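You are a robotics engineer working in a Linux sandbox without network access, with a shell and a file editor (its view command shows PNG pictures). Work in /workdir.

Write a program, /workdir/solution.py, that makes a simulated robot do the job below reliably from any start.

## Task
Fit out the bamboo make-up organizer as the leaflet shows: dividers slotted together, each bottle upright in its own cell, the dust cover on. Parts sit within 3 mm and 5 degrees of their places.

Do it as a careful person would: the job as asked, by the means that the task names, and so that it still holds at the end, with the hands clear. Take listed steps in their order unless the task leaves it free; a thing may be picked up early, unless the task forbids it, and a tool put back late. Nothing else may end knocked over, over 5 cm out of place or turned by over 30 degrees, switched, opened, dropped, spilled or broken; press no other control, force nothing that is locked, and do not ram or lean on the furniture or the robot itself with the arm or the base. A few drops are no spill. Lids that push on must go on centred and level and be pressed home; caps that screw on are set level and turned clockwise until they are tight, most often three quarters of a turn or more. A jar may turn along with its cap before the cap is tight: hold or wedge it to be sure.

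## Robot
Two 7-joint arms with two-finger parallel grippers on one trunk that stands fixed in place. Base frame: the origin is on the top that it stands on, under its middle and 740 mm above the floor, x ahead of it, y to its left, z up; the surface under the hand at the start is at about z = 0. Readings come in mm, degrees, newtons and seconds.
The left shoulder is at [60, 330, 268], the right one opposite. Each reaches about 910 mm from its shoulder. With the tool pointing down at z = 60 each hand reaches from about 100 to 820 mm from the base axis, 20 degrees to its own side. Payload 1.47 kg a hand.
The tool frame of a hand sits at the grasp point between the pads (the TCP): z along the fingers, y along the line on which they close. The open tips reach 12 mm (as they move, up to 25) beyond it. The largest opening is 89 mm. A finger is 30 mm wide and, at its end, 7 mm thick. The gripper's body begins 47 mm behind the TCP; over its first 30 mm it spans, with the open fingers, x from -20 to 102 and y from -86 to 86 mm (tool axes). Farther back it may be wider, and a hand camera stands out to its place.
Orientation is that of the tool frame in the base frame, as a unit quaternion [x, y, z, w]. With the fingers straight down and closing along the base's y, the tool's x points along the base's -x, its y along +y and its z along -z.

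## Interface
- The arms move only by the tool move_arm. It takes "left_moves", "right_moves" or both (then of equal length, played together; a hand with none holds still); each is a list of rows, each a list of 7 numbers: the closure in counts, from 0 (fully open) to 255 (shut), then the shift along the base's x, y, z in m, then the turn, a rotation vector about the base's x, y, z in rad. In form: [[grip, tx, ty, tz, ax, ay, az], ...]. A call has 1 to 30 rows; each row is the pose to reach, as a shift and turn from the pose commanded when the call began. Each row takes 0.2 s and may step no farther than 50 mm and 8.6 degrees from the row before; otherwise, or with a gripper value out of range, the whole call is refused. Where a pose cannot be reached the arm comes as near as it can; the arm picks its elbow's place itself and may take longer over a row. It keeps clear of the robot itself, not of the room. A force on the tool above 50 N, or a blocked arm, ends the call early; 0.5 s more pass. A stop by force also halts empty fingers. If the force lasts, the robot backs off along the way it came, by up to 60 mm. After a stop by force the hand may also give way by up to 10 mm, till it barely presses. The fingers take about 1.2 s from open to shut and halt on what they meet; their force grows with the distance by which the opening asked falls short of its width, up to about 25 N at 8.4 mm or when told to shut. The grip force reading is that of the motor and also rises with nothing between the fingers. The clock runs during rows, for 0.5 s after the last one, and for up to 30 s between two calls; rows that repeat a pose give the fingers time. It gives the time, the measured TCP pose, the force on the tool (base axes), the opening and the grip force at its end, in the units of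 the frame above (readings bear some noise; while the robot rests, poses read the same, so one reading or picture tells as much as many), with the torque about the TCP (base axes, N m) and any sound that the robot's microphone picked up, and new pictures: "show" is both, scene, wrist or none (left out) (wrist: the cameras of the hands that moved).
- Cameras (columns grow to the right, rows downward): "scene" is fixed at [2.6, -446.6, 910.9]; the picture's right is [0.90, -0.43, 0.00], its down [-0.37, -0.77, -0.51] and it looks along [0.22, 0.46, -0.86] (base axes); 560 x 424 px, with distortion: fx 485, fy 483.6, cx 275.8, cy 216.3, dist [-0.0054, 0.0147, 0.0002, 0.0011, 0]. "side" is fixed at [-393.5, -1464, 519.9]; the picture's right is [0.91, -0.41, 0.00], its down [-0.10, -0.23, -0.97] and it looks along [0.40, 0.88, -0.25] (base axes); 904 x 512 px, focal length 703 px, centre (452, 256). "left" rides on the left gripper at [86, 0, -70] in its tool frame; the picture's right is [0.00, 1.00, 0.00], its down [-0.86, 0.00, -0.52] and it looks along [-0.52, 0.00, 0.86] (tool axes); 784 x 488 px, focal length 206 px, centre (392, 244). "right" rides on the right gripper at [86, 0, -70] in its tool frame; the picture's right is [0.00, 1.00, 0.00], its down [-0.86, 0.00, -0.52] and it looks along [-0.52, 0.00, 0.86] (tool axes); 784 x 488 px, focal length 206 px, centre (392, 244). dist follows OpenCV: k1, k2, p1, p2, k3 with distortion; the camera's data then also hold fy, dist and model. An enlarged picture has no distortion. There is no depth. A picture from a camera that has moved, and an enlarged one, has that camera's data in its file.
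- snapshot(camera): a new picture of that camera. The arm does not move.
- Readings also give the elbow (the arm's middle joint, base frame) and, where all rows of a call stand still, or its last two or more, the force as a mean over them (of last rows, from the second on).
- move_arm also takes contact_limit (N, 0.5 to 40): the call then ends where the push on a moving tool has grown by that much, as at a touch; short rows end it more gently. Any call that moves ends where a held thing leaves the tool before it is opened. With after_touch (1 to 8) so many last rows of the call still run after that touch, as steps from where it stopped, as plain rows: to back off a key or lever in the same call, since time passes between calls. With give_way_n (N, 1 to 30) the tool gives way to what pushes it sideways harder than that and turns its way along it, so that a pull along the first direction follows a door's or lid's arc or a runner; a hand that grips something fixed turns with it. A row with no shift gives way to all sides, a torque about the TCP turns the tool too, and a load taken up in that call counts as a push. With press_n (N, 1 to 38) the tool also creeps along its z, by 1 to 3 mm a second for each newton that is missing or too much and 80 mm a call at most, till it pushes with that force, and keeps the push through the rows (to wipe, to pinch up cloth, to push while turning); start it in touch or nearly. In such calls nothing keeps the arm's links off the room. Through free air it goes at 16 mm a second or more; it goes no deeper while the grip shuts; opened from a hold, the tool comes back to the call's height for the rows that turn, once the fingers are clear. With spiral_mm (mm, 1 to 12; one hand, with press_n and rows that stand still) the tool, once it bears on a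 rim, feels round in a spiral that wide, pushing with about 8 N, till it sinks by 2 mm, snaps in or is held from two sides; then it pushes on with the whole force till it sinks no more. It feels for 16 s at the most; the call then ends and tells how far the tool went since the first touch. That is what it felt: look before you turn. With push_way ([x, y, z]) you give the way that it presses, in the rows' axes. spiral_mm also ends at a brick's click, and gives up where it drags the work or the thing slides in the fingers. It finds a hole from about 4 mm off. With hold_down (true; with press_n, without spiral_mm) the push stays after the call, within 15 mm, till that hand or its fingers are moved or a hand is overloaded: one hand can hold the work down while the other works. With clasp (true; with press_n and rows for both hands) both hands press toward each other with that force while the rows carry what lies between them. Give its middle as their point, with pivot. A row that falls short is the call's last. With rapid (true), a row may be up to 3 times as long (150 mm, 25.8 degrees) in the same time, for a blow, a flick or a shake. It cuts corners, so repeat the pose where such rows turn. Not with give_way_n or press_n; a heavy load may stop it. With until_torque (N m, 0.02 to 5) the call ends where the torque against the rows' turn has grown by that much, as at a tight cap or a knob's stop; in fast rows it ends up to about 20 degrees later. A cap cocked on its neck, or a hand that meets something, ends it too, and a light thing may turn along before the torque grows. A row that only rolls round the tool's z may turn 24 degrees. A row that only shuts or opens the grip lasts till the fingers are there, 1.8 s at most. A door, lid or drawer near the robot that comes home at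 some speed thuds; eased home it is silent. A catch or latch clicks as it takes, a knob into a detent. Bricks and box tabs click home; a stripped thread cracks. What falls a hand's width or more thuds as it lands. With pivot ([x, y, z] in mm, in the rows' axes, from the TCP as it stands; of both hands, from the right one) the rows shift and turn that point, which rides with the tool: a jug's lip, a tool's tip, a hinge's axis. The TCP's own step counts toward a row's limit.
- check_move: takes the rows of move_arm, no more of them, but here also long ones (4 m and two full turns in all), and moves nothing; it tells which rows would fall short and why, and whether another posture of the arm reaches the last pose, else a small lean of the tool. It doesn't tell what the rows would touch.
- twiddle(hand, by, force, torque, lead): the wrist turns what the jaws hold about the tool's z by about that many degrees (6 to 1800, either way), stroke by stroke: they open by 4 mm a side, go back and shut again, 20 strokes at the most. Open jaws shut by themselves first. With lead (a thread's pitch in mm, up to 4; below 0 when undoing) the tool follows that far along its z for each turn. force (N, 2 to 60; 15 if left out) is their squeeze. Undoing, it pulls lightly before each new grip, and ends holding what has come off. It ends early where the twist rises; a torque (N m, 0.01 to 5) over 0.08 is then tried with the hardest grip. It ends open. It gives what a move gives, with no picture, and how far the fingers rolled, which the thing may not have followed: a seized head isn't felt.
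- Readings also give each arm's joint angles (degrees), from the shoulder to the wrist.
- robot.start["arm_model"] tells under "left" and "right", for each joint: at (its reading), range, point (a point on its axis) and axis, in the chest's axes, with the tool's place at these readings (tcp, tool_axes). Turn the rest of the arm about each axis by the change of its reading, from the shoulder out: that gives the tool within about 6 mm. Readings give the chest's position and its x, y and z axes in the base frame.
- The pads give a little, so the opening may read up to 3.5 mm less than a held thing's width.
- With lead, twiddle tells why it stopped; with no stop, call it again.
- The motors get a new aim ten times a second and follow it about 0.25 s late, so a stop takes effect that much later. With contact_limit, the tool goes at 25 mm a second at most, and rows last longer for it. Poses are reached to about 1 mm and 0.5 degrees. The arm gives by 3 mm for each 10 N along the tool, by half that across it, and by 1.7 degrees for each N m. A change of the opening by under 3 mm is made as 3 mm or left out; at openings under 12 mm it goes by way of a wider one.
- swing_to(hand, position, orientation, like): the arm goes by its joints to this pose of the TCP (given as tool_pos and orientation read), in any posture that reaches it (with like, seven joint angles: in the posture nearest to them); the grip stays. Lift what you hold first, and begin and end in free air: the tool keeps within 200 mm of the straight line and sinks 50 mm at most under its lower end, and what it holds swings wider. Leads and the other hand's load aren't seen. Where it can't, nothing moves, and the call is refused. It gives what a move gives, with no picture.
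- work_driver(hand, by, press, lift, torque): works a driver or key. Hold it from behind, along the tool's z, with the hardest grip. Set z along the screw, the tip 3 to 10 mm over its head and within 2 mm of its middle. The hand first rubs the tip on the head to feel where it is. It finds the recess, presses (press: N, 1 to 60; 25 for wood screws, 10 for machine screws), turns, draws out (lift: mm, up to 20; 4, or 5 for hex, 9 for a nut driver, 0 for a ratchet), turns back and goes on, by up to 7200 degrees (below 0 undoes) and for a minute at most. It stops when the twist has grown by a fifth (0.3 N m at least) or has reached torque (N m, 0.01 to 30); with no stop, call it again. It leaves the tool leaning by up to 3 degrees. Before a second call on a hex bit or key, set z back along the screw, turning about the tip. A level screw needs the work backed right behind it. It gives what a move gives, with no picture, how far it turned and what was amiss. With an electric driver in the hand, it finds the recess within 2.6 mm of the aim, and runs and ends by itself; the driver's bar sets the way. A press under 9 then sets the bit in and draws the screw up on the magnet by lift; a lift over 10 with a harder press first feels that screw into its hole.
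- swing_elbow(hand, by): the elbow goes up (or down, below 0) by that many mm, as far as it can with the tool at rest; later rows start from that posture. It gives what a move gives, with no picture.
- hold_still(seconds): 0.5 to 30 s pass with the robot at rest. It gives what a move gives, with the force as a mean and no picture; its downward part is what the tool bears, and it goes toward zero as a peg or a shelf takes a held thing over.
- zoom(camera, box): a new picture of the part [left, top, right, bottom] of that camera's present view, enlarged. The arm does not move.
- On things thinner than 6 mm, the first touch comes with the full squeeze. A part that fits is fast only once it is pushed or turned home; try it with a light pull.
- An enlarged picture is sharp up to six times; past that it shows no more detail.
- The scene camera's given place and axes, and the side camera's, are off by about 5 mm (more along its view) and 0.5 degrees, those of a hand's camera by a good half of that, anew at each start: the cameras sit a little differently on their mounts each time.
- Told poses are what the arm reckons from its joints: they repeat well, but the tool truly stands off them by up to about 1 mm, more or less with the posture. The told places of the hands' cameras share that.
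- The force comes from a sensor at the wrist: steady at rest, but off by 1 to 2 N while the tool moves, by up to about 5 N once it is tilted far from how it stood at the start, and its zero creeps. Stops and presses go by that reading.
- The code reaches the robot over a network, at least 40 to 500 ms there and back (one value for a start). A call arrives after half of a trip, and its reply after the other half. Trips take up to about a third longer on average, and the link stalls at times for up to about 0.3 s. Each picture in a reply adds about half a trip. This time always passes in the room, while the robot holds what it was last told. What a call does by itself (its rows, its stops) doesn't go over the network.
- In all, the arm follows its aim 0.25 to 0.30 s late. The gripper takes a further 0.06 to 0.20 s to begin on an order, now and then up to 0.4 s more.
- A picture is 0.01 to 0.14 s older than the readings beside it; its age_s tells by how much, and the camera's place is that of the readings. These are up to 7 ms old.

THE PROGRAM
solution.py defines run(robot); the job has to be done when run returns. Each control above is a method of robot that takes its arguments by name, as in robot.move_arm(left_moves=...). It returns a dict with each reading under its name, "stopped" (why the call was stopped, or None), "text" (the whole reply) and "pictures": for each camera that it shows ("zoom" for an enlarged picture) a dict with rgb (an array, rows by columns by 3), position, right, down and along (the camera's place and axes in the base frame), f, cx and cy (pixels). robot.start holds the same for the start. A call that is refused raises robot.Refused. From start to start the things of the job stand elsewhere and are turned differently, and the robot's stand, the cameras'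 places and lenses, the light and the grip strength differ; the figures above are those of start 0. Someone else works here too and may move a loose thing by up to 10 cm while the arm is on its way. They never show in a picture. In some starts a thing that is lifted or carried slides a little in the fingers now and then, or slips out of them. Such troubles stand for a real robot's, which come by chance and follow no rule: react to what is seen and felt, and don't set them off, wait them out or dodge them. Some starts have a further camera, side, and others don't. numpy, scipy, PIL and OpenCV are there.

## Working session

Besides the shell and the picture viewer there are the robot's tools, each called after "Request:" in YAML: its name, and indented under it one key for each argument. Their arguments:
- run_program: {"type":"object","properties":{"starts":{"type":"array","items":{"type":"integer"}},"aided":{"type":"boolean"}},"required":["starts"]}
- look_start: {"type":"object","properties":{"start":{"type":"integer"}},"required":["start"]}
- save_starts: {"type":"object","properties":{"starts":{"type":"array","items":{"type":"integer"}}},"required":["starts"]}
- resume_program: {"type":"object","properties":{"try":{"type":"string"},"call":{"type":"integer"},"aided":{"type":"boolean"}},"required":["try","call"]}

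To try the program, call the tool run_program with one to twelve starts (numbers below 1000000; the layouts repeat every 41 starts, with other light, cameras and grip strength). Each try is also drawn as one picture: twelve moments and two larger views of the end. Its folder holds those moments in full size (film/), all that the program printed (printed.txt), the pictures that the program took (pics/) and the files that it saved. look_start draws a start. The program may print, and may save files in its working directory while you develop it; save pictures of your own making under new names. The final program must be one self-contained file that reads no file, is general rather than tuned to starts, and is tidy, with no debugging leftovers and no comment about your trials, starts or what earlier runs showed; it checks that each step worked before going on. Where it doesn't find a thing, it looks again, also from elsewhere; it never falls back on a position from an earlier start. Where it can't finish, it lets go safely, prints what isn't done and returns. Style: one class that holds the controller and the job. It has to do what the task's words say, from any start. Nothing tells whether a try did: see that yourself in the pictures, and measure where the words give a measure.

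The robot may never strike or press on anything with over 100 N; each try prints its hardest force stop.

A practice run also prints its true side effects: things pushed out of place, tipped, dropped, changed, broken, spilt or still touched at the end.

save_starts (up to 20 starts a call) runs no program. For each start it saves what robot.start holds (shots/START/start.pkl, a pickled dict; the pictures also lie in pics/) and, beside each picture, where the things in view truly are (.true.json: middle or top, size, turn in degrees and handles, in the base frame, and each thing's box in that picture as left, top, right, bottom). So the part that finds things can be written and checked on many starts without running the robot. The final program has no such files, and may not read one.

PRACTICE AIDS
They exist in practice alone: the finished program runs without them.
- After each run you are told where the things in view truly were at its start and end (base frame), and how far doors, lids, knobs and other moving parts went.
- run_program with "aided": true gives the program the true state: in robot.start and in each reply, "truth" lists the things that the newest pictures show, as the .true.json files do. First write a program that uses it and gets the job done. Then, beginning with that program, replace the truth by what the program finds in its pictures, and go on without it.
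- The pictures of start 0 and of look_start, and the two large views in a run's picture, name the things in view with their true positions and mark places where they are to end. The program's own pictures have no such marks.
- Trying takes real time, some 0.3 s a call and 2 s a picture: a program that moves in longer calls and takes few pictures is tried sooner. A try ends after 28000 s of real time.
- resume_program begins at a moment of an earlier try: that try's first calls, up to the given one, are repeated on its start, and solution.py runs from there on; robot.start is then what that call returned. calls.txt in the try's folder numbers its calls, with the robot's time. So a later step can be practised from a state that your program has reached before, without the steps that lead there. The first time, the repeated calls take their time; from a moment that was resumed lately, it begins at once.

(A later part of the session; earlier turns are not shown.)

```bash
cd /workdir && cat dev/src/c_vision.py
```

```text
# ---------------------------------------------------------------- pictures

# How far a thing on the table, or a camera on its hand, may plausibly shift and turn in a fit.
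ON_TABLE = (8, 8, 0, 0, 0, 8)
MOUNT_PLAY = (3, 3, 3, 0.5, 0.5, 0.5)


def eye_of(view):
    return view.told @ view.mount.pose


def project(view, points):
    """Pixel places and depths of points in the base frame."""
    local = carry(inv(eye_of(view)), points)
    depth = np.maximum(local[..., 2], 1.0)
    return view.centre + view.focal * local[..., :2] / depth[..., None], depth


def cached(view, key, make):
    if key not in view.cache:
        view.cache[key] = make()
    return view.cache[key]


def colours(view, octave):
    if octave == 0:
        return cached(view, 0, lambda: cv2.GaussianBlur(view.rgb.astype(np.float32), (0, 0), 0.8))
    return cached(view, octave, lambda: cv2.pyrDown(colours(view, octave - 1)))


def slopes(view, octave):
    """The colour gradient's products xx, xy and yy."""
    def make():
        gx, gy = (cv2.Sobel(colours(view, octave), cv2.CV_32F, *d, scale=1 / 8) for d in ((1, 0), (0, 1)))
        return np.dstack([(gx * gx).mean(2), (gx * gy).mean(2), (gy * gy).mean(2)])
    return cached(view, ('slopes', octave), make)


def tones(view, pixels):
    """Hue, saturation and lightness at the pixel places."""
    smooth = cached(view, 'smooth', lambda: cv2.GaussianBlur(view.rgb, (0, 0), 0.8))
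    lab = cv2.cvtColor(sample(smooth, pixels).reshape(1, -1, 3) / np.float32(255), cv2.COLOR_RGB2Lab)
    light, a, b = lab.reshape(-1, 3).T.reshape((3,) + pixels.shape[:-1])
    return np.degrees(np.arctan2(b, a)), 100 * np.hypot(a, b) / (light + 16), light


def likeness(view, paint, pixels):
    """From 0 to 1, how well the pixel places match the paint."""
    match = np.float32(1)
    for tone, (low, high), soft in zip(tones(view, pixels), PAINTS[paint], (7, 8, 10)):
        match = match * np.clip(1 - np.maximum(low - tone, tone - high) / soft, 0, 1)
    return match


def uncovered(view):
    """1 where the picture is free of the camera's own hand, else 0."""
    def make():
        mask = np.zeros(view.rgb.shape[:2], np.float32)
        mask[2:-2, 2:-2] = 1
        boxes = hand_blocks(view.opening)
        for low, high in [((-38, -55, -58), (38, 55, -47)), *boxes[4:]]:
            pixels, _ = project(view, carry(view.tool, block(*zip(np.subtract(low, 0.7), np.add(high, 0.7)))))
            cv2.fillConvexPoly(mask, cv2.convexHull(pixels.clip(-2e4, 2e4).round().astype(np.int32)), 0)
        return mask
    return cached(view, 'uncovered', make)


def sample(image, pixels, octave=0):
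    """The image's values at the pixel places, which may have any leading shape."""
    spots = pixels.reshape(-1, 2) / 2 ** octave
    count = len(spots)
    spots = np.vstack([spots, np.zeros((1024 - count % 1024, 2))]).clip(-9e3, 9e3).astype(np.float32)
    values = cv2.remap(image, spots.reshape(-1, 1024, 2), None, cv2.INTER_LINEAR)
    return values.reshape(len(spots), -1)[:count].reshape(pixels.shape[:-1] + image.shape[2:])


def in_sight(view, points, others, body=None):
    """Which points nothing hides; the edge of the picture and the hand are left to `uncovered`."""
    eye, seen = eye_of(view)[:3, 3], np.ones(len(points), bool)
    if len(points) and len(others):
        middle = points.mean(0)
        gaps = gaps_to_rays(np.array([carry(other.pose, other.shape.middle) for other in others]), middle, eye)
        spread = norm(points - middle, axis=1).max() + 2
        for other in (other for other, gap in zip(others, gaps) if gap < other.shape.radius + spread):
            seen[seen] = ~blocked(points[seen], eye, other, 1.0)
    if body is not None:
        seen[seen] = ~blocked(points[seen], eye, body, -0.15)
    return seen


def outline(view, body, others):
    """Places, directions, lengths and line flags of the body's silhouette and crease samples in sight."""
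    edges = body.shape.edges
    rays = carry(inv(body.pose), eye_of(view)[:3, 3]) - edges[:, :3]
    one, two = (edges[:, 6:9] * rays).sum(1), (edges[:, 9:12] * rays).sum(1)
    crease = (edges[:, 6:9] * edges[:, 9:12]).sum(1) < 0.5
    edges = edges[(one * two < 0) | (crease & (one > 0))]
    points = carry(body.pose, edges[:, :3])
    seen = in_sight(view, points, others, body)
    return points[seen], edges[seen, 3:6] @ body.pose[:3, :3].T, edges[seen, 12], edges[seen, 13] > 0


def skin_in_sight(view, body, others):
    """Places and paints of some skin samples that face the camera."""
    points = carry(body.pose, body.shape.skin[:, :3])
    rays = eye_of(view)[:3, 3] - points
    facing = ((body.shape.skin[:, 3:] @ body.pose[:3, :3].T) * rays).sum(1) / norm(rays, axis=1)
    picks = np.flatnonzero((facing > 0.3) & np.isin(body.shape.paints, list(PAINTS)))
    picks = picks[::1 + len(picks) // 150]
    picks = picks[in_sight(view, points[picks], others, body)]
    return points[picks], body.shape.paints[picks]


def across(view, points, directions):
    """Pixel places, depths and unit normals in the picture of edge samples."""
    pixels, depth = project(view, points)
    along = project(view, points + directions)[0] - pixels
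    along /= np.maximum(norm(along, axis=-1, keepdims=True), 1e-9)
    return pixels, depth, along[..., ::-1] * (-1, 1)


def octave_for(view, depth, size):
    """The octave of the picture in which a pixel spans about so many mm."""
    return int(np.clip(np.round(np.log2(size * view.focal / np.median(depth))), 0, 5))


def rate_shifts(body, shifts, views, others, step):
    """For each shift of the body, from 0 to 1, how well edges and colours in the views bear it out."""
    edge_sum = edge_count = paint_sum = paint_count = 1e-6
    for view in views:
        samples = outline(view, body, others)
        points, directions, lengths, lines = (s[::1 + len(s) // 160] for s in samples)
        if len(points) < 5:
            continue
        pixels, depth, normals = across(view, points + shifts[:, None], directions)
        octave = octave_for(view, depth, step / 2)
        xx, xy, yy = np.moveaxis(sample(slopes(view, octave), pixels, octave), -1, 0)
        over = np.maximum(xx * normals[..., 0] ** 2 + 2 * xy * normals.prod(-1) + yy * normals[..., 1] ** 2, 0)
        strength = np.maximum(np.sqrt(over) - np.sqrt(np.maximum(xx + yy - over, 0)), 0)
        if lines.any():
            octave = octave_for(view, depth, 1.2)
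            left, mid, right = (sample(colours(view, octave), pixels + k * 2 ** octave * normals, octave).mean(-1)
                                for k in (-2, 0, 2))
            strength = np.where(lines, 2 * np.maximum(mid - np.maximum(left, right), 0), strength)
        weight = sample(uncovered(view), pixels) * lengths / lengths.sum()
        edge_sum = edge_sum + (weight * strength / (strength + 4)).sum(1)
        edge_count = edge_count + weight.sum(1)
        points, paints = skin_in_sight(view, body, others)
        for paint in set(paints):
            pixels, _ = project(view, points[paints == paint] + shifts[:, None])
            weight = sample(uncovered(view), pixels) / len(points)
            paint_sum = paint_sum + (weight * likeness(view, paint, pixels)).sum(1)
            paint_count = paint_count + weight.sum(1)
    floor = np.full(len(shifts), 0.6)
    return 0.7 * edge_sum / np.maximum(edge_count, floor) + 0.3 * paint_sum / np.maximum(paint_count, floor)


def search(form, poses, views, others, shifts, step):
    """Each pose at the best of the shifts, which lie a step apart, as (rating, pose), the best first."""
    found = []
    for pose in poses:
        ratings = rate_shifts(Record(shape=form, pose=pose), shifts, views, others, step)
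        found.append((ratings.max(), frame(shifts[ratings.argmax()]) @ pose))
    return sorted(found, key=first_of, reverse=True)


def nearest_edges(view, pixels, normals, depth, reach, lines):
    """Offset along the normal, in pixels, and strength of the clearest step, or bright line, within the reach."""
    octave = octave_for(view, depth, 1.2 if lines else reach / 4)
    scale = 2 ** octave
    width = np.maximum(reach * view.focal / depth / scale, 1.2)[:, None]
    steps = np.arange(-np.ceil(width.max()) - 3, np.ceil(width.max()) + 3.1, 0.5)
    line = pixels[:, None] + scale * steps[:, None] * normals[:, None]
    along = scale * normals[:, None, ::-1] * (1, -1)
    profile = sum(sample(colours(view, octave), line + k * along, octave) for k in (-1.5, -0.5, 0.5, 1.5)) / 4
    if lines:
        grey = profile.mean(2)
        answer = np.maximum(grey[:, 4:-4] - np.maximum(grey[:, :-8], grey[:, 8:]), 0)
    else:
        answer = norm(profile[:, 5:-3] - profile[:, 3:-5], axis=2) / np.sqrt(3)
    before, here, after, steps = answer[:, :-2], answer[:, 1:-1], answer[:, 2:], steps[5:-5]
    peaks = np.where((here >= before) & (here > after), here, 0)
    best = np.arange(len(pixels)), (np.sqrt(peaks) * np.exp(-0.5 * (steps / width) ** 2)).argmax(1)
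    bend = np.minimum(before[best] - 2 * here[best] + after[best], -1e-6)
    return scale * (steps[best[1]] + 0.25 * np.clip((before[best] - after[best]) / bend, -2, 2)), peaks[best]


def fit(body, views, others, freedom, reach=4.0, axes=np.eye(3), mount=None):
    """Moves the body till its edges lie on those in the views, and tells which share of them then does.

    The freedom gives how far it may plausibly shift along and turn about the axes. With a mount, the place of
    the camera on its hand is fitted too.
    """
    spread = np.maximum(np.r_[freedom, MOUNT_PLAY if mount else ()], 1e-5)
    moved, share = np.zeros(len(spread)), 0.0
    for near in np.geomspace(reach, 0.5, 7):
        pivot = frame(carry(body.pose, body.shape.middle), axes)
        rows, misses, weights, met, total = [], [], [], 0.0, 0.0
        for view in views:
            samples = outline(view, body, others)
            inside = sample(uncovered(view), project(view, samples[0])[0]) > 0.99
            points, directions, lengths, lines = (s[inside] for s in samples)
            if len(points) < 5:
                continue
            pixels, depth, normals = across(view, points, directions)
            offset, strength = nearest_edges(view, pixels, normals, depth, near, False)
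            if lines.any():
                offset, strength = np.where(lines, nearest_edges(view, pixels, normals, depth, near, True),
                                            (offset, strength))
            eye, grain = eye_of(view), depth / view.focal
            push = np.c_[normals, -(normals * (pixels - view.centre)).sum(1) / view.focal] @ eye[:3, :3].T
            row = [sign * np.c_[push @ at[:3, :3], np.radians(np.cross(points - at[:3, 3], push)) @ at[:3, :3]]
                   for sign, at in [(1, pivot)] + [(-1, eye)] * bool(mount)]
            miss, slack = offset * grain, np.maximum(near, 1.2 * grain)
            rows.append(np.hstack(row))
            misses.append(miss)
            weights.append(lengths / 5 * strength / (strength + 4) / (1 + (2 * miss / slack) ** 2) ** 2
                           / (0.04 + (0.4 * grain) ** 2))
            met += lengths[(abs(miss) < 1.3 * slack) & (strength > 1.5)].sum()
            total += lengths.sum()
        if total < 30:
            return 0.0
        rows, misses, weights = np.vstack(rows), np.hstack(misses), np.hstack(weights)
        change = np.linalg.solve(rows.T @ (rows * weights[:, None]) + np.diag(spread ** -2),
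                                 rows.T @ (weights * misses) - moved / spread ** 2)
        moved += change
        body.pose = pivot @ twist(change[:6]) @ inv(pivot) @ body.pose
        if mount:
            mount.pose = mount.pose @ twist(change[6:])
        share = met / total
    return share


def paint_map(paint, grid, views, others):
    """The mean likeness to the paint at points, over the views that cover them."""
    total, seen = np.zeros(len(grid), np.float32), np.zeros(len(grid), np.float32)
    for view in views:
        pixels, depth = project(view, grid)
        covered = np.flatnonzero((sample(uncovered(view), pixels) > 0.5) & (depth < 700))
        if len(covered):
            match = likeness(view, paint, pixels[covered])
            match[match > 0.05] *= in_sight(view, grid[covered[match > 0.05]], others)
            total[covered] += match
            seen[covered] += 1
    return total / np.maximum(seen, 1)


def table_outline(views):
    """The convex outline of the table top."""
    xs, ys = np.arange(-300, 900, 10), np.arange(-800, 800, 10)
    grid = block(xs, ys, [0])
    match = sum(paint_map(paint, grid, views, []) for paint in ('grey', 'slate'))
    mask = (match > 0.7).reshape(len(xs), len(ys)).astype(np.uint8)
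    _, labels = cv2.connectedComponents(cv2.morphologyEx(mask, cv2.MORPH_OPEN, np.ones((5, 5))))
    top = labels.ravel() == 1 + np.bincount(labels.ravel(), minlength=2)[1:].argmax()
    return ConvexHull(grid[top, :2]).equations


def within(outline_planes, points, margin):
    return (points[..., :2] @ outline_planes[:, :2].T + outline_planes[:, 2]).max(-1) < -margin


def colour_spots(paint, height, radius, views, others, table, count):
    """The likeliest places on the table for a patch of this paint, seen at this height."""
    pitch = max(4.0, radius / 5)
    xs, ys = np.arange(-200, 800, pitch), np.arange(-750, 750, pitch)
    grid = block(xs, ys, [height])
    mean = (paint_map(paint, grid, views, others) * within(table, grid, 35)).reshape(len(xs), len(ys))
    near, far = (cv2.GaussianBlur(mean, (0, 0), k * radius / pitch) for k in (0.6, 1.5))
    patch, spots = (near - far).ravel(), []
    while len(spots) < count and patch.max() > 0.02:
        spots.append(grid[patch.argmax(), :2])
        patch[norm(grid[:, :2] - spots[-1], axis=1) < 1.6 * radius] = 0
    return spots


def best_views(views, place, others, count=3):
    """The views that show the surroundings of a place most fully and finely."""
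    points, rated = place + block((-20, 20), (-20, 20), (0, 25)), []
    for view in views:
        pixels, depth = project(view, points)
        share = (sample(uncovered(view), pixels) * in_sight(view, points, others)).mean()
        if share > 0.3:
            rated.append((share ** 2 * min(view.focal / depth.mean(), 2), view))
    return [view for _, view in sorted(rated, key=first_of, reverse=True)[:count]]


def rating(body, views, others, step=2.5):
    return float(rate_shifts(body, np.zeros((1, 3)), views, others, step)[0])


def best_fit(form, guesses, views, others, shifts, step, freedom, axes=np.eye(3)):
    """The best of the poses guessed for a shape, shifted and refined, as (rating, pose)."""
    best = 0.0, guesses[0]
    for _, pose in search(form, guesses, views, others, shifts, step)[:3]:
        body = Record(shape=form, pose=pose)
        fit(body, views, others, freedom, 1.3 * step, axes)
        best = max(best, (rating(body, views, others, min(step, 2.5)), body.pose), key=first_of)
    return best



def fit_mount(body, views, others, mount):
    """Fits a camera's mount along with the pose of a thing on the table; tells which share of its edges is met.

    Each view is first matched alone, since the mount may be off by as much as lies between parallel edges.
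    """
    start, corners, seen = body.pose, body.shape.corners, []
    guesses = [start @ level(0, 0, yaw, z) for yaw in (-1.5, 0, 1.5) for z in (-8, -4, 0, 4, 8)]
    for view in views:
        _, pose = best_fit(body.shape, guesses, [view], others, disc(16, 1.5), 1.5, (8, 8, 4, 0, 0, 8))
        seen.append(project(view, carry(pose, corners)))

    def misses(unknown):
        mount.pose, body.pose = twist(unknown[:6]), start @ level(*unknown[6:])
        gaps = [(project(view, carry(body.pose, corners))[0] - pixels) * depth[:, None] / view.focal
                for view, (pixels, depth) in zip(views, seen)]
        return np.r_[np.ravel(gaps), unknown[:6] / MOUNT_PLAY]

    misses(least_squares(misses, np.zeros(9), loss='soft_l1').x)
    return fit(body, views, others, ON_TABLE, 2.5, mount=mount)
```

```bash
cd /workdir && cat dev/src/d_control.py
```

```text
# ---------------------------------------------------------------- the robot and its job

ROW_SHIFT, ROW_TURN = 35.0, 8.0
CARRY_HEIGHT = 100.0
OPEN = 88.0
MAX_SPAN = 635.0
FOUND = 0.5


class OrganizerJob:
    def __init__(self, robot):
        self.robot = robot
        self.hands = [Record(name=name, side=side, shoulder=np.array([60.0, 330.0 * side, 268.0]), opening=OPEN,
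                             mount=Record(pose=np.eye(4)), load=None, parked=False)
                      for name, side in (('left', 1), ('right', -1))]
        self.note(robot.start)
        for hand in self.hands:
            first = self.view_from(hand, robot.start['pictures'][hand.name])
            hand.camera = Record(pose=inv(hand.tool) @ first.told, focal=first.focal, centre=first.centre,
                                 size=np.array(first.rgb.shape[1::-1]))
        self.fixtures = [Record(shape=POST, pose=np.eye(4))]
        self.fixtures += [Record(shape=PILLAR, pose=frame(hand.shoulder * (1, 1, 0))) for hand in self.hands]
        self.leaflet = Record(shape=LEAFLET, pose=None)
        self.tray = Record(name='tray', shape=TRAY, pose=None, last_seen=None)
        self.holder = Record(shape=HOLDER, pose=None)
        self.table = None
        self.parts = self.list_parts()

    @staticmethod
    def list_parts():
        """The parts in the leaflet's order, with their seats in the tray's frame.

        A part is pinched, `width` across, with the fingertips `tip` above its foot, at one of the `spots` along it.
        """
        def part(name, kind, paint, form, seat, period, width, tip, spots=(0,), rack_row=None):
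            return Record(name=name, kind=kind, paint=paint, shape=form, seat=seat, period=period, width=width,
                          tip=tip, spots=spots, rack_row=rack_row, pose=None, last_seen=None, in_tray=False,
                          done=False, failed=[])

        parts = [part(f'long divider {n + 1}', 'divider', 'walnut', LONG, level(x, 0, 90, FLOOR), 180, 5, 13,
                      (0, -46, 46, -55, 55), RACK_ROWS[1 - n]) for n, x in enumerate(LONG_SLOTS)]
        parts += [part(f'short divider {n + 1}', 'divider', 'maple', SHORT, level(0, y, 0, FLOOR), 360, 5, 13,
                       (-8, 41), RACK_ROWS[3 - n]) for n, y in enumerate(SHORT_SLOTS)]
        for kind, x, period, width, tip in (('foundation', -49, 180, 19, 54), ('lacquer', -8, 180, 16, 52),
                                            ('serum', 41, 0, 20, 51.5)):
            parts += [part(f'{paint} {kind}', kind, paint, bottle_shape(kind, paint), level(x, y, 0, FLOOR), period,
                           width, tip) for paint, y in zip(COLOURS[kind], CELL_ROWS)]
        return parts + [part('dust cover', 'cover', 'wood', COVER, level(0, 0, 0, FLOOR), 180, 24, 90)]

    # ------------------------------------------------------------ moving

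    def note(self, reading):
        """Takes in what the robot tells about its hands."""
        self.reading = reading
        for hand in self.hands:
            place, turn, force, hand.gap, hand.joints = (reading[f'{hand.name}_{key}'] for key in (
                'tool_pos', 'orientation', 'contact_force', 'opening', 'joint angles'))
            hand.tool, hand.force = frame(place, Rotation.from_quat(turn).as_matrix()), np.array(force, float)
            if hand.load:
                hand.load.pose = hand.tool @ hand.hold

    @staticmethod
    def rows(hand, poses):
        """The robot's rows for the poses; their turns run on past half a circle."""
        grip = int(np.interp(hand.opening, (0, 8.1, 15.9, 26.1, 46.8, 68.1, 88), (255, 230, 210, 180, 120, 60, 0)))
        rows, before = [], np.zeros(3)
        for pose in poses:
            turn = np.radians(untwist(pose @ inv(hand.tool))[3:])
            before = min(turn, turn * (1 - 2 * np.pi / max(norm(turn), 1e-6)), key=lambda way: norm(way - before))
            rows.append([grip, *((pose[:3, 3] - hand.tool[:3, 3]) / 1000).tolist(), *before.tolist()])
        return {hand.name + '_moves': rows}

    def play(self, hand, poses, **options):
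        """Takes the hand through poses that lie a row apart; tells whether it got to the last, with its load."""
        hand.parked = False
        for first in range(0, len(poses), 20):
            batch = poses[first:first + 20]
            batch = self.line(hand.tool, batch[0]) + batch[1:]
            self.note(self.robot.move_arm(**self.rows(hand, batch), **options))
            if hand.load and not self.holds(hand, hand.load):
                self.lose(hand.load)
                hand.load = None
                return False
            off = untwist(inv(batch[-1]) @ hand.tool)
            if self.reading['stopped'] or norm(off[:3]) > 8 or norm(off[3:]) > 3:
                return False
        return True

    @staticmethod
    def holds(hand, part):
        return -3.8 < hand.gap - part.width < 2

    def set_fingers(self, hand, opening):
        hand.opening = opening
        self.play(hand, [hand.tool] * 3)

    @staticmethod
    def line(start, end, stride=ROW_SHIFT):
        shift, turn = end[:3, 3] - start[:3, 3], untwist(end @ inv(start))[3:]
        count = int(np.ceil(max(norm(shift) / stride, norm(turn) / ROW_TURN, 1.001) - 0.01))
        return [frame(start[:3, 3] + t * shift, twist(np.r_[0, 0, 0, t * turn])[:3, :3] @ start[:3, :3])
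                for t in np.arange(1, count + 1) / count]

    def slide(self, hand, end, stride=ROW_SHIFT):
        return self.play(hand, self.line(hand.tool, end, stride) + [end] * 2)

    def feel(self, hand, end, limit=4):
        """Goes straight and slowly toward a pose; tells whether the tool met nothing on the way."""
        return self.play(hand, self.line(hand.tool, end, 5) + [end], contact_limit=limit)

    def settle(self, hand, end, within=0.4):
        """Works off what the arm is short of a pose close by."""
        for _ in range(4):
            off = untwist(inv(end) @ hand.tool)
            if norm(off[:3]) < within and norm(off[3:]) < within / 2:
                break
            if not self.play(hand, [end @ twist(0.25 * off)] * 3):
                return False
        return True

    @staticmethod
    def roll(hand, tool):
        """How far the camera is turned from pointing away from the shoulder; the last joint ends at about 180."""
        angle = wrap(heading_of(tool) - bearing(wrist_of(tool) - hand.shoulder))
        if tool is hand.tool:
            joint = hand.side * hand.joints[6]
            return joint + wrap(angle - joint)
        return angle

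    def strain(self, hand, tool):
        """Grows as the arm nears the ends of its range; infinite beyond them."""
        span, roll = norm(wrist_of(tool) - hand.shoulder), abs(self.roll(hand, tool))
        if not 150 < span < MAX_SPAN or roll > 160:
            return np.inf
        return (roll / 110) ** 4 + (max(span - 480, 0) / 80) ** 2 + (max(260 - span, 0) / 50) ** 2

    def sweep(self, hand, start, end, bulge, first_roll):
        """Poses along a line, or an arc if it bulges sideways, with the wrist rolling the way that it can."""
        a, b = start[:3, 3], end[:3, 3]
        side = np.cross((0, 0, 1), b - a) * bulge
        leans = [inv(spin('z', heading_of(tool))) @ frame((0, 0, 0), tool[:3, :3]) for tool in (start, end)]
        lean = untwist(leans[1] @ inv(leans[0]))

        def place(t):
            return a + t * (b - a) + 4 * t * (1 - t) * side

        bearings = [bearing(p - hand.shoulder) for p in (wrist_of(start), *map(place, (0.25, 0.5, 0.75)), wrist_of(end))]
        turn = wrap(np.diff(bearings)).sum() + self.roll(hand, end) - first_roll
        count = int(np.ceil(max(np.hypot(norm(b - a), 4 * norm(side)) / ROW_SHIFT,
                                (abs(turn) + norm(lean)) / ROW_TURN, 1e-6)))
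        return [frame(place(t)) @ spin('z', heading_of(start) + t * turn) @ twist(t * lean) @ leans[0]
                for t in np.arange(1, count + 1) / count]

    def things(self, *but):
        """All whose place is known, except those named."""
        bodies = [self.leaflet, *self.fixtures, self.tray, self.holder, *self.parts]
        return [b for b in bodies if b.pose is not None and not any(b is other for other in but)]

    def cloud(self, *but):
        return np.vstack([carry(body.pose, body.shape.cloud) for body in self.things(*but)])

    def room(self, tool, opening, cloud, load=None):
        """The least distance from the hand, and from a load given as (shape, hold), to anything else."""
        boxes = hand_blocks(opening)
        corners = carry(tool, boxes[:, np.array(list(itertools.product((0, 1), repeat=3))), range(3)].reshape(-1, 3))
        gaps = [corners[:, 2].min() + 3, WALL_BEHIND_LEAFLET - carry(inv(self.leaflet.pose), corners)[:, 1].max()]
        for pose, solids in [(tool, boxes)] + ([(tool @ load[1], load[0].box[None])] if load else []):
            local = carry(inv(pose), cloud)
            near = ((local > solids[:, 0].min(0) - 25) & (local < solids[:, 1].max(0) + 25)).all(1)
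            gaps.append(gap_to(solids, local[near]))
        return min(gaps)

    def routes(self, hand, start, end, opening, cloud, load=None):
        """Clear ways that rise, cross and sink, as poses a row apart; first those short and well off the shoulder."""
        lowest, options = max(start[2, 3], end[2, 3]), []
        for extra, bulge in itertools.product((0, 30, 70, 130, 200), (0, 0.2, -0.2, 0.45, -0.45)):
            up, over = (raised(tool, lowest + extra - tool[2, 3]) for tool in (start, end))
            way = self.sweep(hand, up, over, bulge, self.roll(hand, start))
            wrists = np.array([wrist_of(tool) for tool in way]) - hand.shoulder
            if norm(wrists, axis=1).max() < MAX_SPAN:
                cost = extra / 50 + 3 * abs(bulge) + max(300 - norm(wrists[:, :2], axis=1).min(), 0) / 40
                options.append((cost, self.line(start, up) + way + self.line(over, end)))
        ends = min(self.room(tool, opening, cloud, load) for tool in (start, end))
        tight = []
        for _, way in sorted(options, key=first_of):
            room = min(self.room(tool, opening, cloud, load) for tool in way)
            if room >= min(18, ends - 1):
                yield way + [end]
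            elif room >= 8:
                tight.append(way + [end])
        yield from tight

    def in_reach(self, hand, poses):
        return 'fall short' not in self.robot.check_move(**self.rows(hand, thinned(poses, 30)))['text']

    def make_way_for(self, hand):
        """Parks the other hand, and tells whether that is now out of the way."""
        return all(self.park(other) for other in self.hands if other is not hand)

    def travel(self, hand, end, opening=None):
        """Takes the hand to a pose through free air; tells whether it got there."""
        return self.make_way_for(hand) and self.cross(hand, end, opening)

    def cross(self, hand, end, opening=None):
        load = hand.load and (hand.load.shape, hand.hold)
        width = hand.load.width if hand.load else max(hand.opening, opening or 0)
        for again in (False, True):
            if again and not self.raise_elbow(hand):
                break
            for way in itertools.islice(self.routes(hand, hand.tool, end, width, self.cloud(hand.load), load), 3):
                if self.in_reach(hand, way):
                    hand.opening = hand.opening if opening is None or hand.load else opening
                    return self.play(hand, way)
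        return False

    def raise_elbow(self, hand):
        """Tells whether the elbow moved."""
        before = self.reading[hand.name + '_elbow']
        self.note(self.robot.swing_elbow(hand=hand.name, by=300))
        return norm(np.subtract(self.reading[hand.name + '_elbow'], before)) > 15

    def park(self, hand):
        """Takes an empty hand out to its own side, where it is in nobody's way."""
        for angle in () if hand.parked or hand.load else (80, 100, 120, 60, 30):
            place = hand.shoulder + 430 * unit(hand.side * angle)
            spot = frame((*place[:2], 260)) @ pointing_down(hand.side * angle)
            if self.room(spot, OPEN, self.cloud()) > 20 and self.cross(hand, spot):
                self.raise_elbow(hand)
                hand.parked = True
                break
        return hand.parked

    # ------------------------------------------------------------ looking

    def view_from(self, hand, picture):
        axes = Rotation.from_matrix(np.array([picture['right'], picture['down'], picture['along']]).T).as_matrix()
        return Record(rgb=picture['rgb'], told=frame(picture['position'], axes), mount=hand.mount, focal=picture['f'],
                      centre=np.array([picture['cx'], picture['cy']]) - 0.5, tool=hand.tool,
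                      opening=hand.gap, cache={})

    def look(self, hand, *bodies, margin=25):
        """A picture from the hand's camera, enlarged to the bodies or else to what lies clear of the fingers."""
        camera = hand.camera
        low, high = camera.size * (0.2, 0), camera.size * (0.8, 0.6)
        if bodies:
            points = np.vstack([carry(body.pose, body.shape.edges[::3, :3]) for body in bodies])
            points = points[:, None] + block((-margin, margin), (-margin, margin), [0])
            local = carry(inv(hand.tool @ camera.pose @ hand.mount.pose), points.reshape(-1, 3))
            pixels = camera.centre + camera.focal * local[:, :2] / np.maximum(local[:, 2:], 20)
            low = pixels.min(0).clip(0, camera.size * 0.7 - 80)
            high = pixels.max(0).clip(low + 80, camera.size * (1, 0.7))
        reply = self.robot.zoom(camera=hand.name, box=[int(v) for v in (*low, *high)])
        return self.view_from(hand, reply['pictures']['zoom'])

    def look_down_at(self, hand, place, height, rolls):
        """Brings the camera over a place, or as near as the shoulder allows, with the first wrist roll in reach."""
        outward = np.asarray(place) - hand.shoulder[:2]
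        place = hand.shoulder[:2] + outward * max(1, 270 / norm(outward))
        for roll in rolls:
            heading = bearing(outward) + roll
            tool = frame((*(place - (86 - 0.2 * (height + 40)) * unit(heading)[:2]), height)) @ pointing_down(heading)
            if self.strain(hand, tool) < np.inf and self.room(tool, OPEN, self.cloud()) > 15 \
                    and self.travel(hand, tool, OPEN):
                return True
        return False
```

```bash
cd /workdir && cat dev/src/e_find.py
```

```text
    # ------------------------------------------------------------ finding things

    def find_leaflet(self, views):
        facing = [level(*(620 * unit(angle))[:2], angle - 90 + yaw)
                  for angle in (-30, -10, 10, 30) for yaw in range(-60, 61, 5)]
        score, pose = max((search(SHEET, [pose @ spin('z', yaw) for yaw in (-2, 0, 2)], views, [], disc(18, 6), 6)[0]
                           for _, pose in search(SHEET, facing, views, [], disc(150, 15), 15)[:5]), key=first_of)
        sheet = Record(shape=SHEET, pose=pose)
        fit(sheet, views, [], (20, 20, 0, 0, 0, 5), 8)
        self.leaflet.pose = sheet.pose if score > 0.6 else None
        return score > 0.6

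    def survey(self):
        """Pictures of the whole work area from above."""
        views = []
        for hand in self.hands:
            for x, y, heading in ((330, 330, 0), (270, 300, 90), (240, 0, -90), (200, 130, -140)):
                tool = frame((x, y * hand.side, 320)) @ pointing_down(heading * hand.side)
                if self.room(tool, OPEN, self.cloud()) > 15 and self.travel(hand, tool, OPEN):
                    views.append(self.look(hand))
        return views

    @staticmethod
    def match(form, guesses, views, others, span, step):
        """The best of the poses guessed for a thing that rests on something level, as (rating, pose)."""
        views = best_views(views, carry(guesses[0], form.middle), others) or views[-1:]
        return best_fit(form, guesses, views, others, disc(span, step), step, ON_TABLE)

    def spot(self, form, paint, height, radius, stances, span, step, views, others):
        """The best match of a shape near any patch of its paint, in one of the stances, as (rating, pose)."""
        found = [self.match(form, [level(*place) @ stance for stance in stances], views, others, span, step)
                 for place in colour_spots(paint, height, radius, views, others, self.table, 5 if radius < 30 else 2)]
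        taken = np.array([carry(other.pose, other.shape.middle) for other in others])
        found = [(score, pose) for score, pose in found if norm(taken - carry(pose, form.middle), axis=1).min() > 20]
        self.say('spot', paint, np.array([f[0] for f in found]))
        return max(found, key=first_of, default=(0, np.eye(4)))

    def contents(self):
        return [part for part in self.parts if part.in_tray]

    def move_tray(self, pose):
        for part in self.contents():
            part.pose = pose @ inv(self.tray.pose) @ part.pose
        self.tray.pose = pose

    def find_tray(self, views):
        """Finds the tray; if it was seen before, it is taken to have turned by less than a right angle."""
        others = self.things(self.tray, *self.contents())
        stances = [spin('z', yaw) for yaw in range(0, 180, 6)]
        score, pose = self.spot(TRAY, 'wood', 30, 70, stances, 30, 5, views, others)
        if score < FOUND:
            return False
        if self.tray.pose is not None and abs(wrap(yaw_of(pose) - yaw_of(self.tray.pose))) > 90:
            pose = pose @ spin('z', 180)
        self.move_tray(pose)
        return True

    def calibrate(self, hand, earlier):
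        """Learns how the camera sits on the hand by looking at the tray from all round; gives those views."""
        views, others = [], self.things(self.tray)
        for height, rolls in ((215, (-115, -95, -75)), (160, (-40, -20, -60)), (215, (40, 60, 20)),
                              (160, (115, 95, 75))):
            if self.look_down_at(hand, self.tray.pose[:2, 3], height, rolls):
                views.append(self.look(hand, self.tray))
        far = best_views([view for view in earlier if view.mount is hand.mount], self.tray.pose[:3, 3], others)
        if len(views) >= 3:
            share = fit_mount(self.tray, views + far, others, hand.mount)
            self.say('calibrate', hand.name, len(views), len(far), share, untwist(hand.mount.pose))
            if share > 0.85:
                return views
        hand.mount.pose = np.eye(4)
        return None

    def racked(self):
        return [part for part in self.parts if part.rack_row is not None]

    def put_at(self, part, pose):
        """Notes where a part is; for a racked one the pose is its holder's."""
        if part.rack_row is None:
            part.pose = pose
            return
        self.holder.pose = pose
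        for divider in self.racked():
            divider.pose = pose @ frame((0, divider.rack_row, FLOOR))

    def of_kind(self, kind):
        return [part for part in self.parts if part.kind == kind]

    def find(self, part, views):
        """Looks for a part all over the views, and tells whether it is there.

        Any foundation that is not yet accounted for will do, as their shades lie close together.
        """
        others = self.things(part)
        if part.rack_row is not None:
            rack = self.racked()
            middle = np.mean([p.rack_row for p in rack if p.paint == part.paint])
            stances = [spin('z', yaw) @ frame((0, -middle, 0)) for yaw in range(0, 360, 6)]
            score, pose = self.spot(rack_shape(rack), part.paint, 30, 45, stances, 35, 5, views, others)
        elif part.kind == 'cover':
            score, pose = self.spot(KNOB, 'wood', 104, 12, [np.eye(4)], 12, 2, views, others)
            _, pose = self.match(COVER, [pose @ spin('z', yaw) for yaw in range(0, 180, 2)], views, others, 2, 2)
        else:
            stances = [spin('z', yaw) for yaw in range(0, part.period or 1, 20)]
            score, pose = max((self.spot(like.shape, like.paint, 25, 18, stances, 12, 3, views, others)
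                               for like in (self.of_kind(part.kind) if part.kind == 'foundation' else [part])),
                              key=first_of)
        if score >= FOUND:
            self.put_at(part, pose)
        return score >= FOUND

    def look_around(self, seek, place=None):
        """Takes ever more pictures, first near a place, till `seek` finds what it wants in them."""
        views = []
        hands = [hand for hand in self.hands if hand.load] or sorted(self.hands, key=lambda hand: hand.parked)
        stops = [(hand, place, 260, rolls) for hand in hands if place is not None
                 for rolls in ((0, 40, -40, 80), (90, -90, 110, -110))]
        stops += [(hand, np.array([x, y * hand.side]), 300, (0, 60, -60, 110, -110))
                  for hand in hands for x, y in itertools.product((60, 260, 460), (130, 420))]
        for stop in stops:
            if self.look_down_at(*stop):
                views.append(self.look(stop[0]))
                if seek(views[-2:]):
                    return True
        return seek(views)

    def lose(self, part):
        """Forgets where a part is, and with a racked one where its rack is."""
        for lost in [part] if part.rack_row is None else self.racked() + [self.holder]:
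            lost.last_seen, lost.pose, lost.in_tray, lost.done = lost.pose[:2, 3], None, False, False

    def locate(self, views=()):
        """Finds all the parts whose place is not known; those of clearest colour first."""
        order = sorted(self.parts, key=lambda part: part.paint in ('beige', 'brown', 'cream', 'wood'))
        for part in order if views else ():
            if part.pose is None:
                self.find(part, views)
        for part in order:
            if part.pose is None and not self.look_around(lambda more: self.find(part, more), part.last_seen):
                raise RuntimeError(f'the {part.name} was not found')

    def inspect(self, part):
        """A close view from above that confirms the part, which is sought anew if it is not where it was."""
        for _ in range(4):
            self.locate()
            place = part.pose[:2, 3]
            for hand in sorted(self.hands, key=lambda hand: hand.parked):
                if self.look_down_at(hand, place, 200, (0, 50, -50, 100, -100)):
                    view = self.look(hand, part)
                    if self.recheck(part, view):
                        return view
                    break
            else:
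                self.lose(part)
        raise RuntimeError(f'the {part.name} could not be seen closely')

    def sort_foundations(self):
        """Tells the foundations apart by their order in hue and lightness, which no colour cast upsets."""
        seen = []
        for part in self.of_kind('foundation'):
            view = self.inspect(part)
            points, paints = skin_in_sight(view, part, self.things(part))
            hue, _, light = np.median(tones(view, project(view, points[paints == part.paint])[0]), axis=1)
            seen.append((hue + light / 2, part.pose))
            self.say('tone', hue, light)
        for part, (_, pose) in zip(self.of_kind('foundation'), sorted(seen, key=first_of, reverse=True)):
            part.pose = pose

    def take_stock(self):
        """Finds everything, and calibrates both cameras on the way."""
        views = [self.view_from(hand, self.robot.start['pictures'][hand.name]) for hand in self.hands]
        while not self.find_leaflet(views):
            if len(views) > 4:
                raise RuntimeError('the leaflet was not found, so the free room is unknown')
            for hand in self.hands:
                self.slide(hand, raised(hand.tool, 70))
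                views.append(self.view_from(hand, self.robot.snapshot(camera=hand.name)['pictures'][hand.name]))
        for hand in self.hands:
            self.slide(hand, raised(hand.tool, max(320 - hand.tool[2, 3], 0)))
        views += self.survey()
        self.table = table_outline(views)
        if not (self.find_tray(views) or self.look_around(self.find_tray)):
            raise RuntimeError('the tray was not found')
        for hand in self.hands[::-1]:
            close = self.calibrate(hand, views) or (self.look_around(self.find_tray, self.tray.pose[:2, 3])
                                                    and self.calibrate(hand, []))
            if not close:
                raise RuntimeError(f'the {hand.name} camera could not be calibrated')
            views += close
        ways = [self.tray.pose, self.tray.pose @ spin('z', 180)]
        self.tray.pose = max(ways, key=lambda pose: rating(Record(shape=RIBS, pose=pose), close, [self.tray]))
        self.locate(views)
        self.sort_foundations()

    def recheck_tray(self, hand):
        """Refines the tray's pose from a close view; tells whether it is still there."""
        view, others = self.look(hand, self.tray, margin=8), self.things(self.tray)
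        score, pose = self.match(TRAY, [self.tray.pose], [view], others, 3, 1.5)
        seen = Record(shape=TRAY, pose=pose)
        share = fit(seen, [view], others, ON_TABLE, 1)
        self.say('tray', score, share, untwist(inv(self.tray.pose) @ seen.pose)[[0, 1, 5]])
        if share > 0.75:
            self.move_tray(seen.pose)
        return share > 0.75

    def recheck(self, part, view):
        """Refines the pose of a part at rest from a close view; tells whether it is still there."""
        if part.rack_row is not None:
            form, body, others = rack_shape(self.racked()), self.holder, self.things(self.holder, *self.racked())
        else:
            form, body, others = part.shape, part, self.things(part)
        yaws = {'serum': (0,), 'cover': range(-6, 7, 2), 'divider': (-3, 0, 3)}.get(part.kind, (-12, 0, 12))
        score, pose = self.match(form, [body.pose @ spin('z', yaw) for yaw in yaws], [view], others, 9, 1.5)
        self.say('recheck', part.name, score, untwist(inv(body.pose) @ pose)[[0, 1, 5]])
        if score < 0.45:
            self.lose(part)
        else:
            self.put_at(part, pose)
        return part.pose is not None
```

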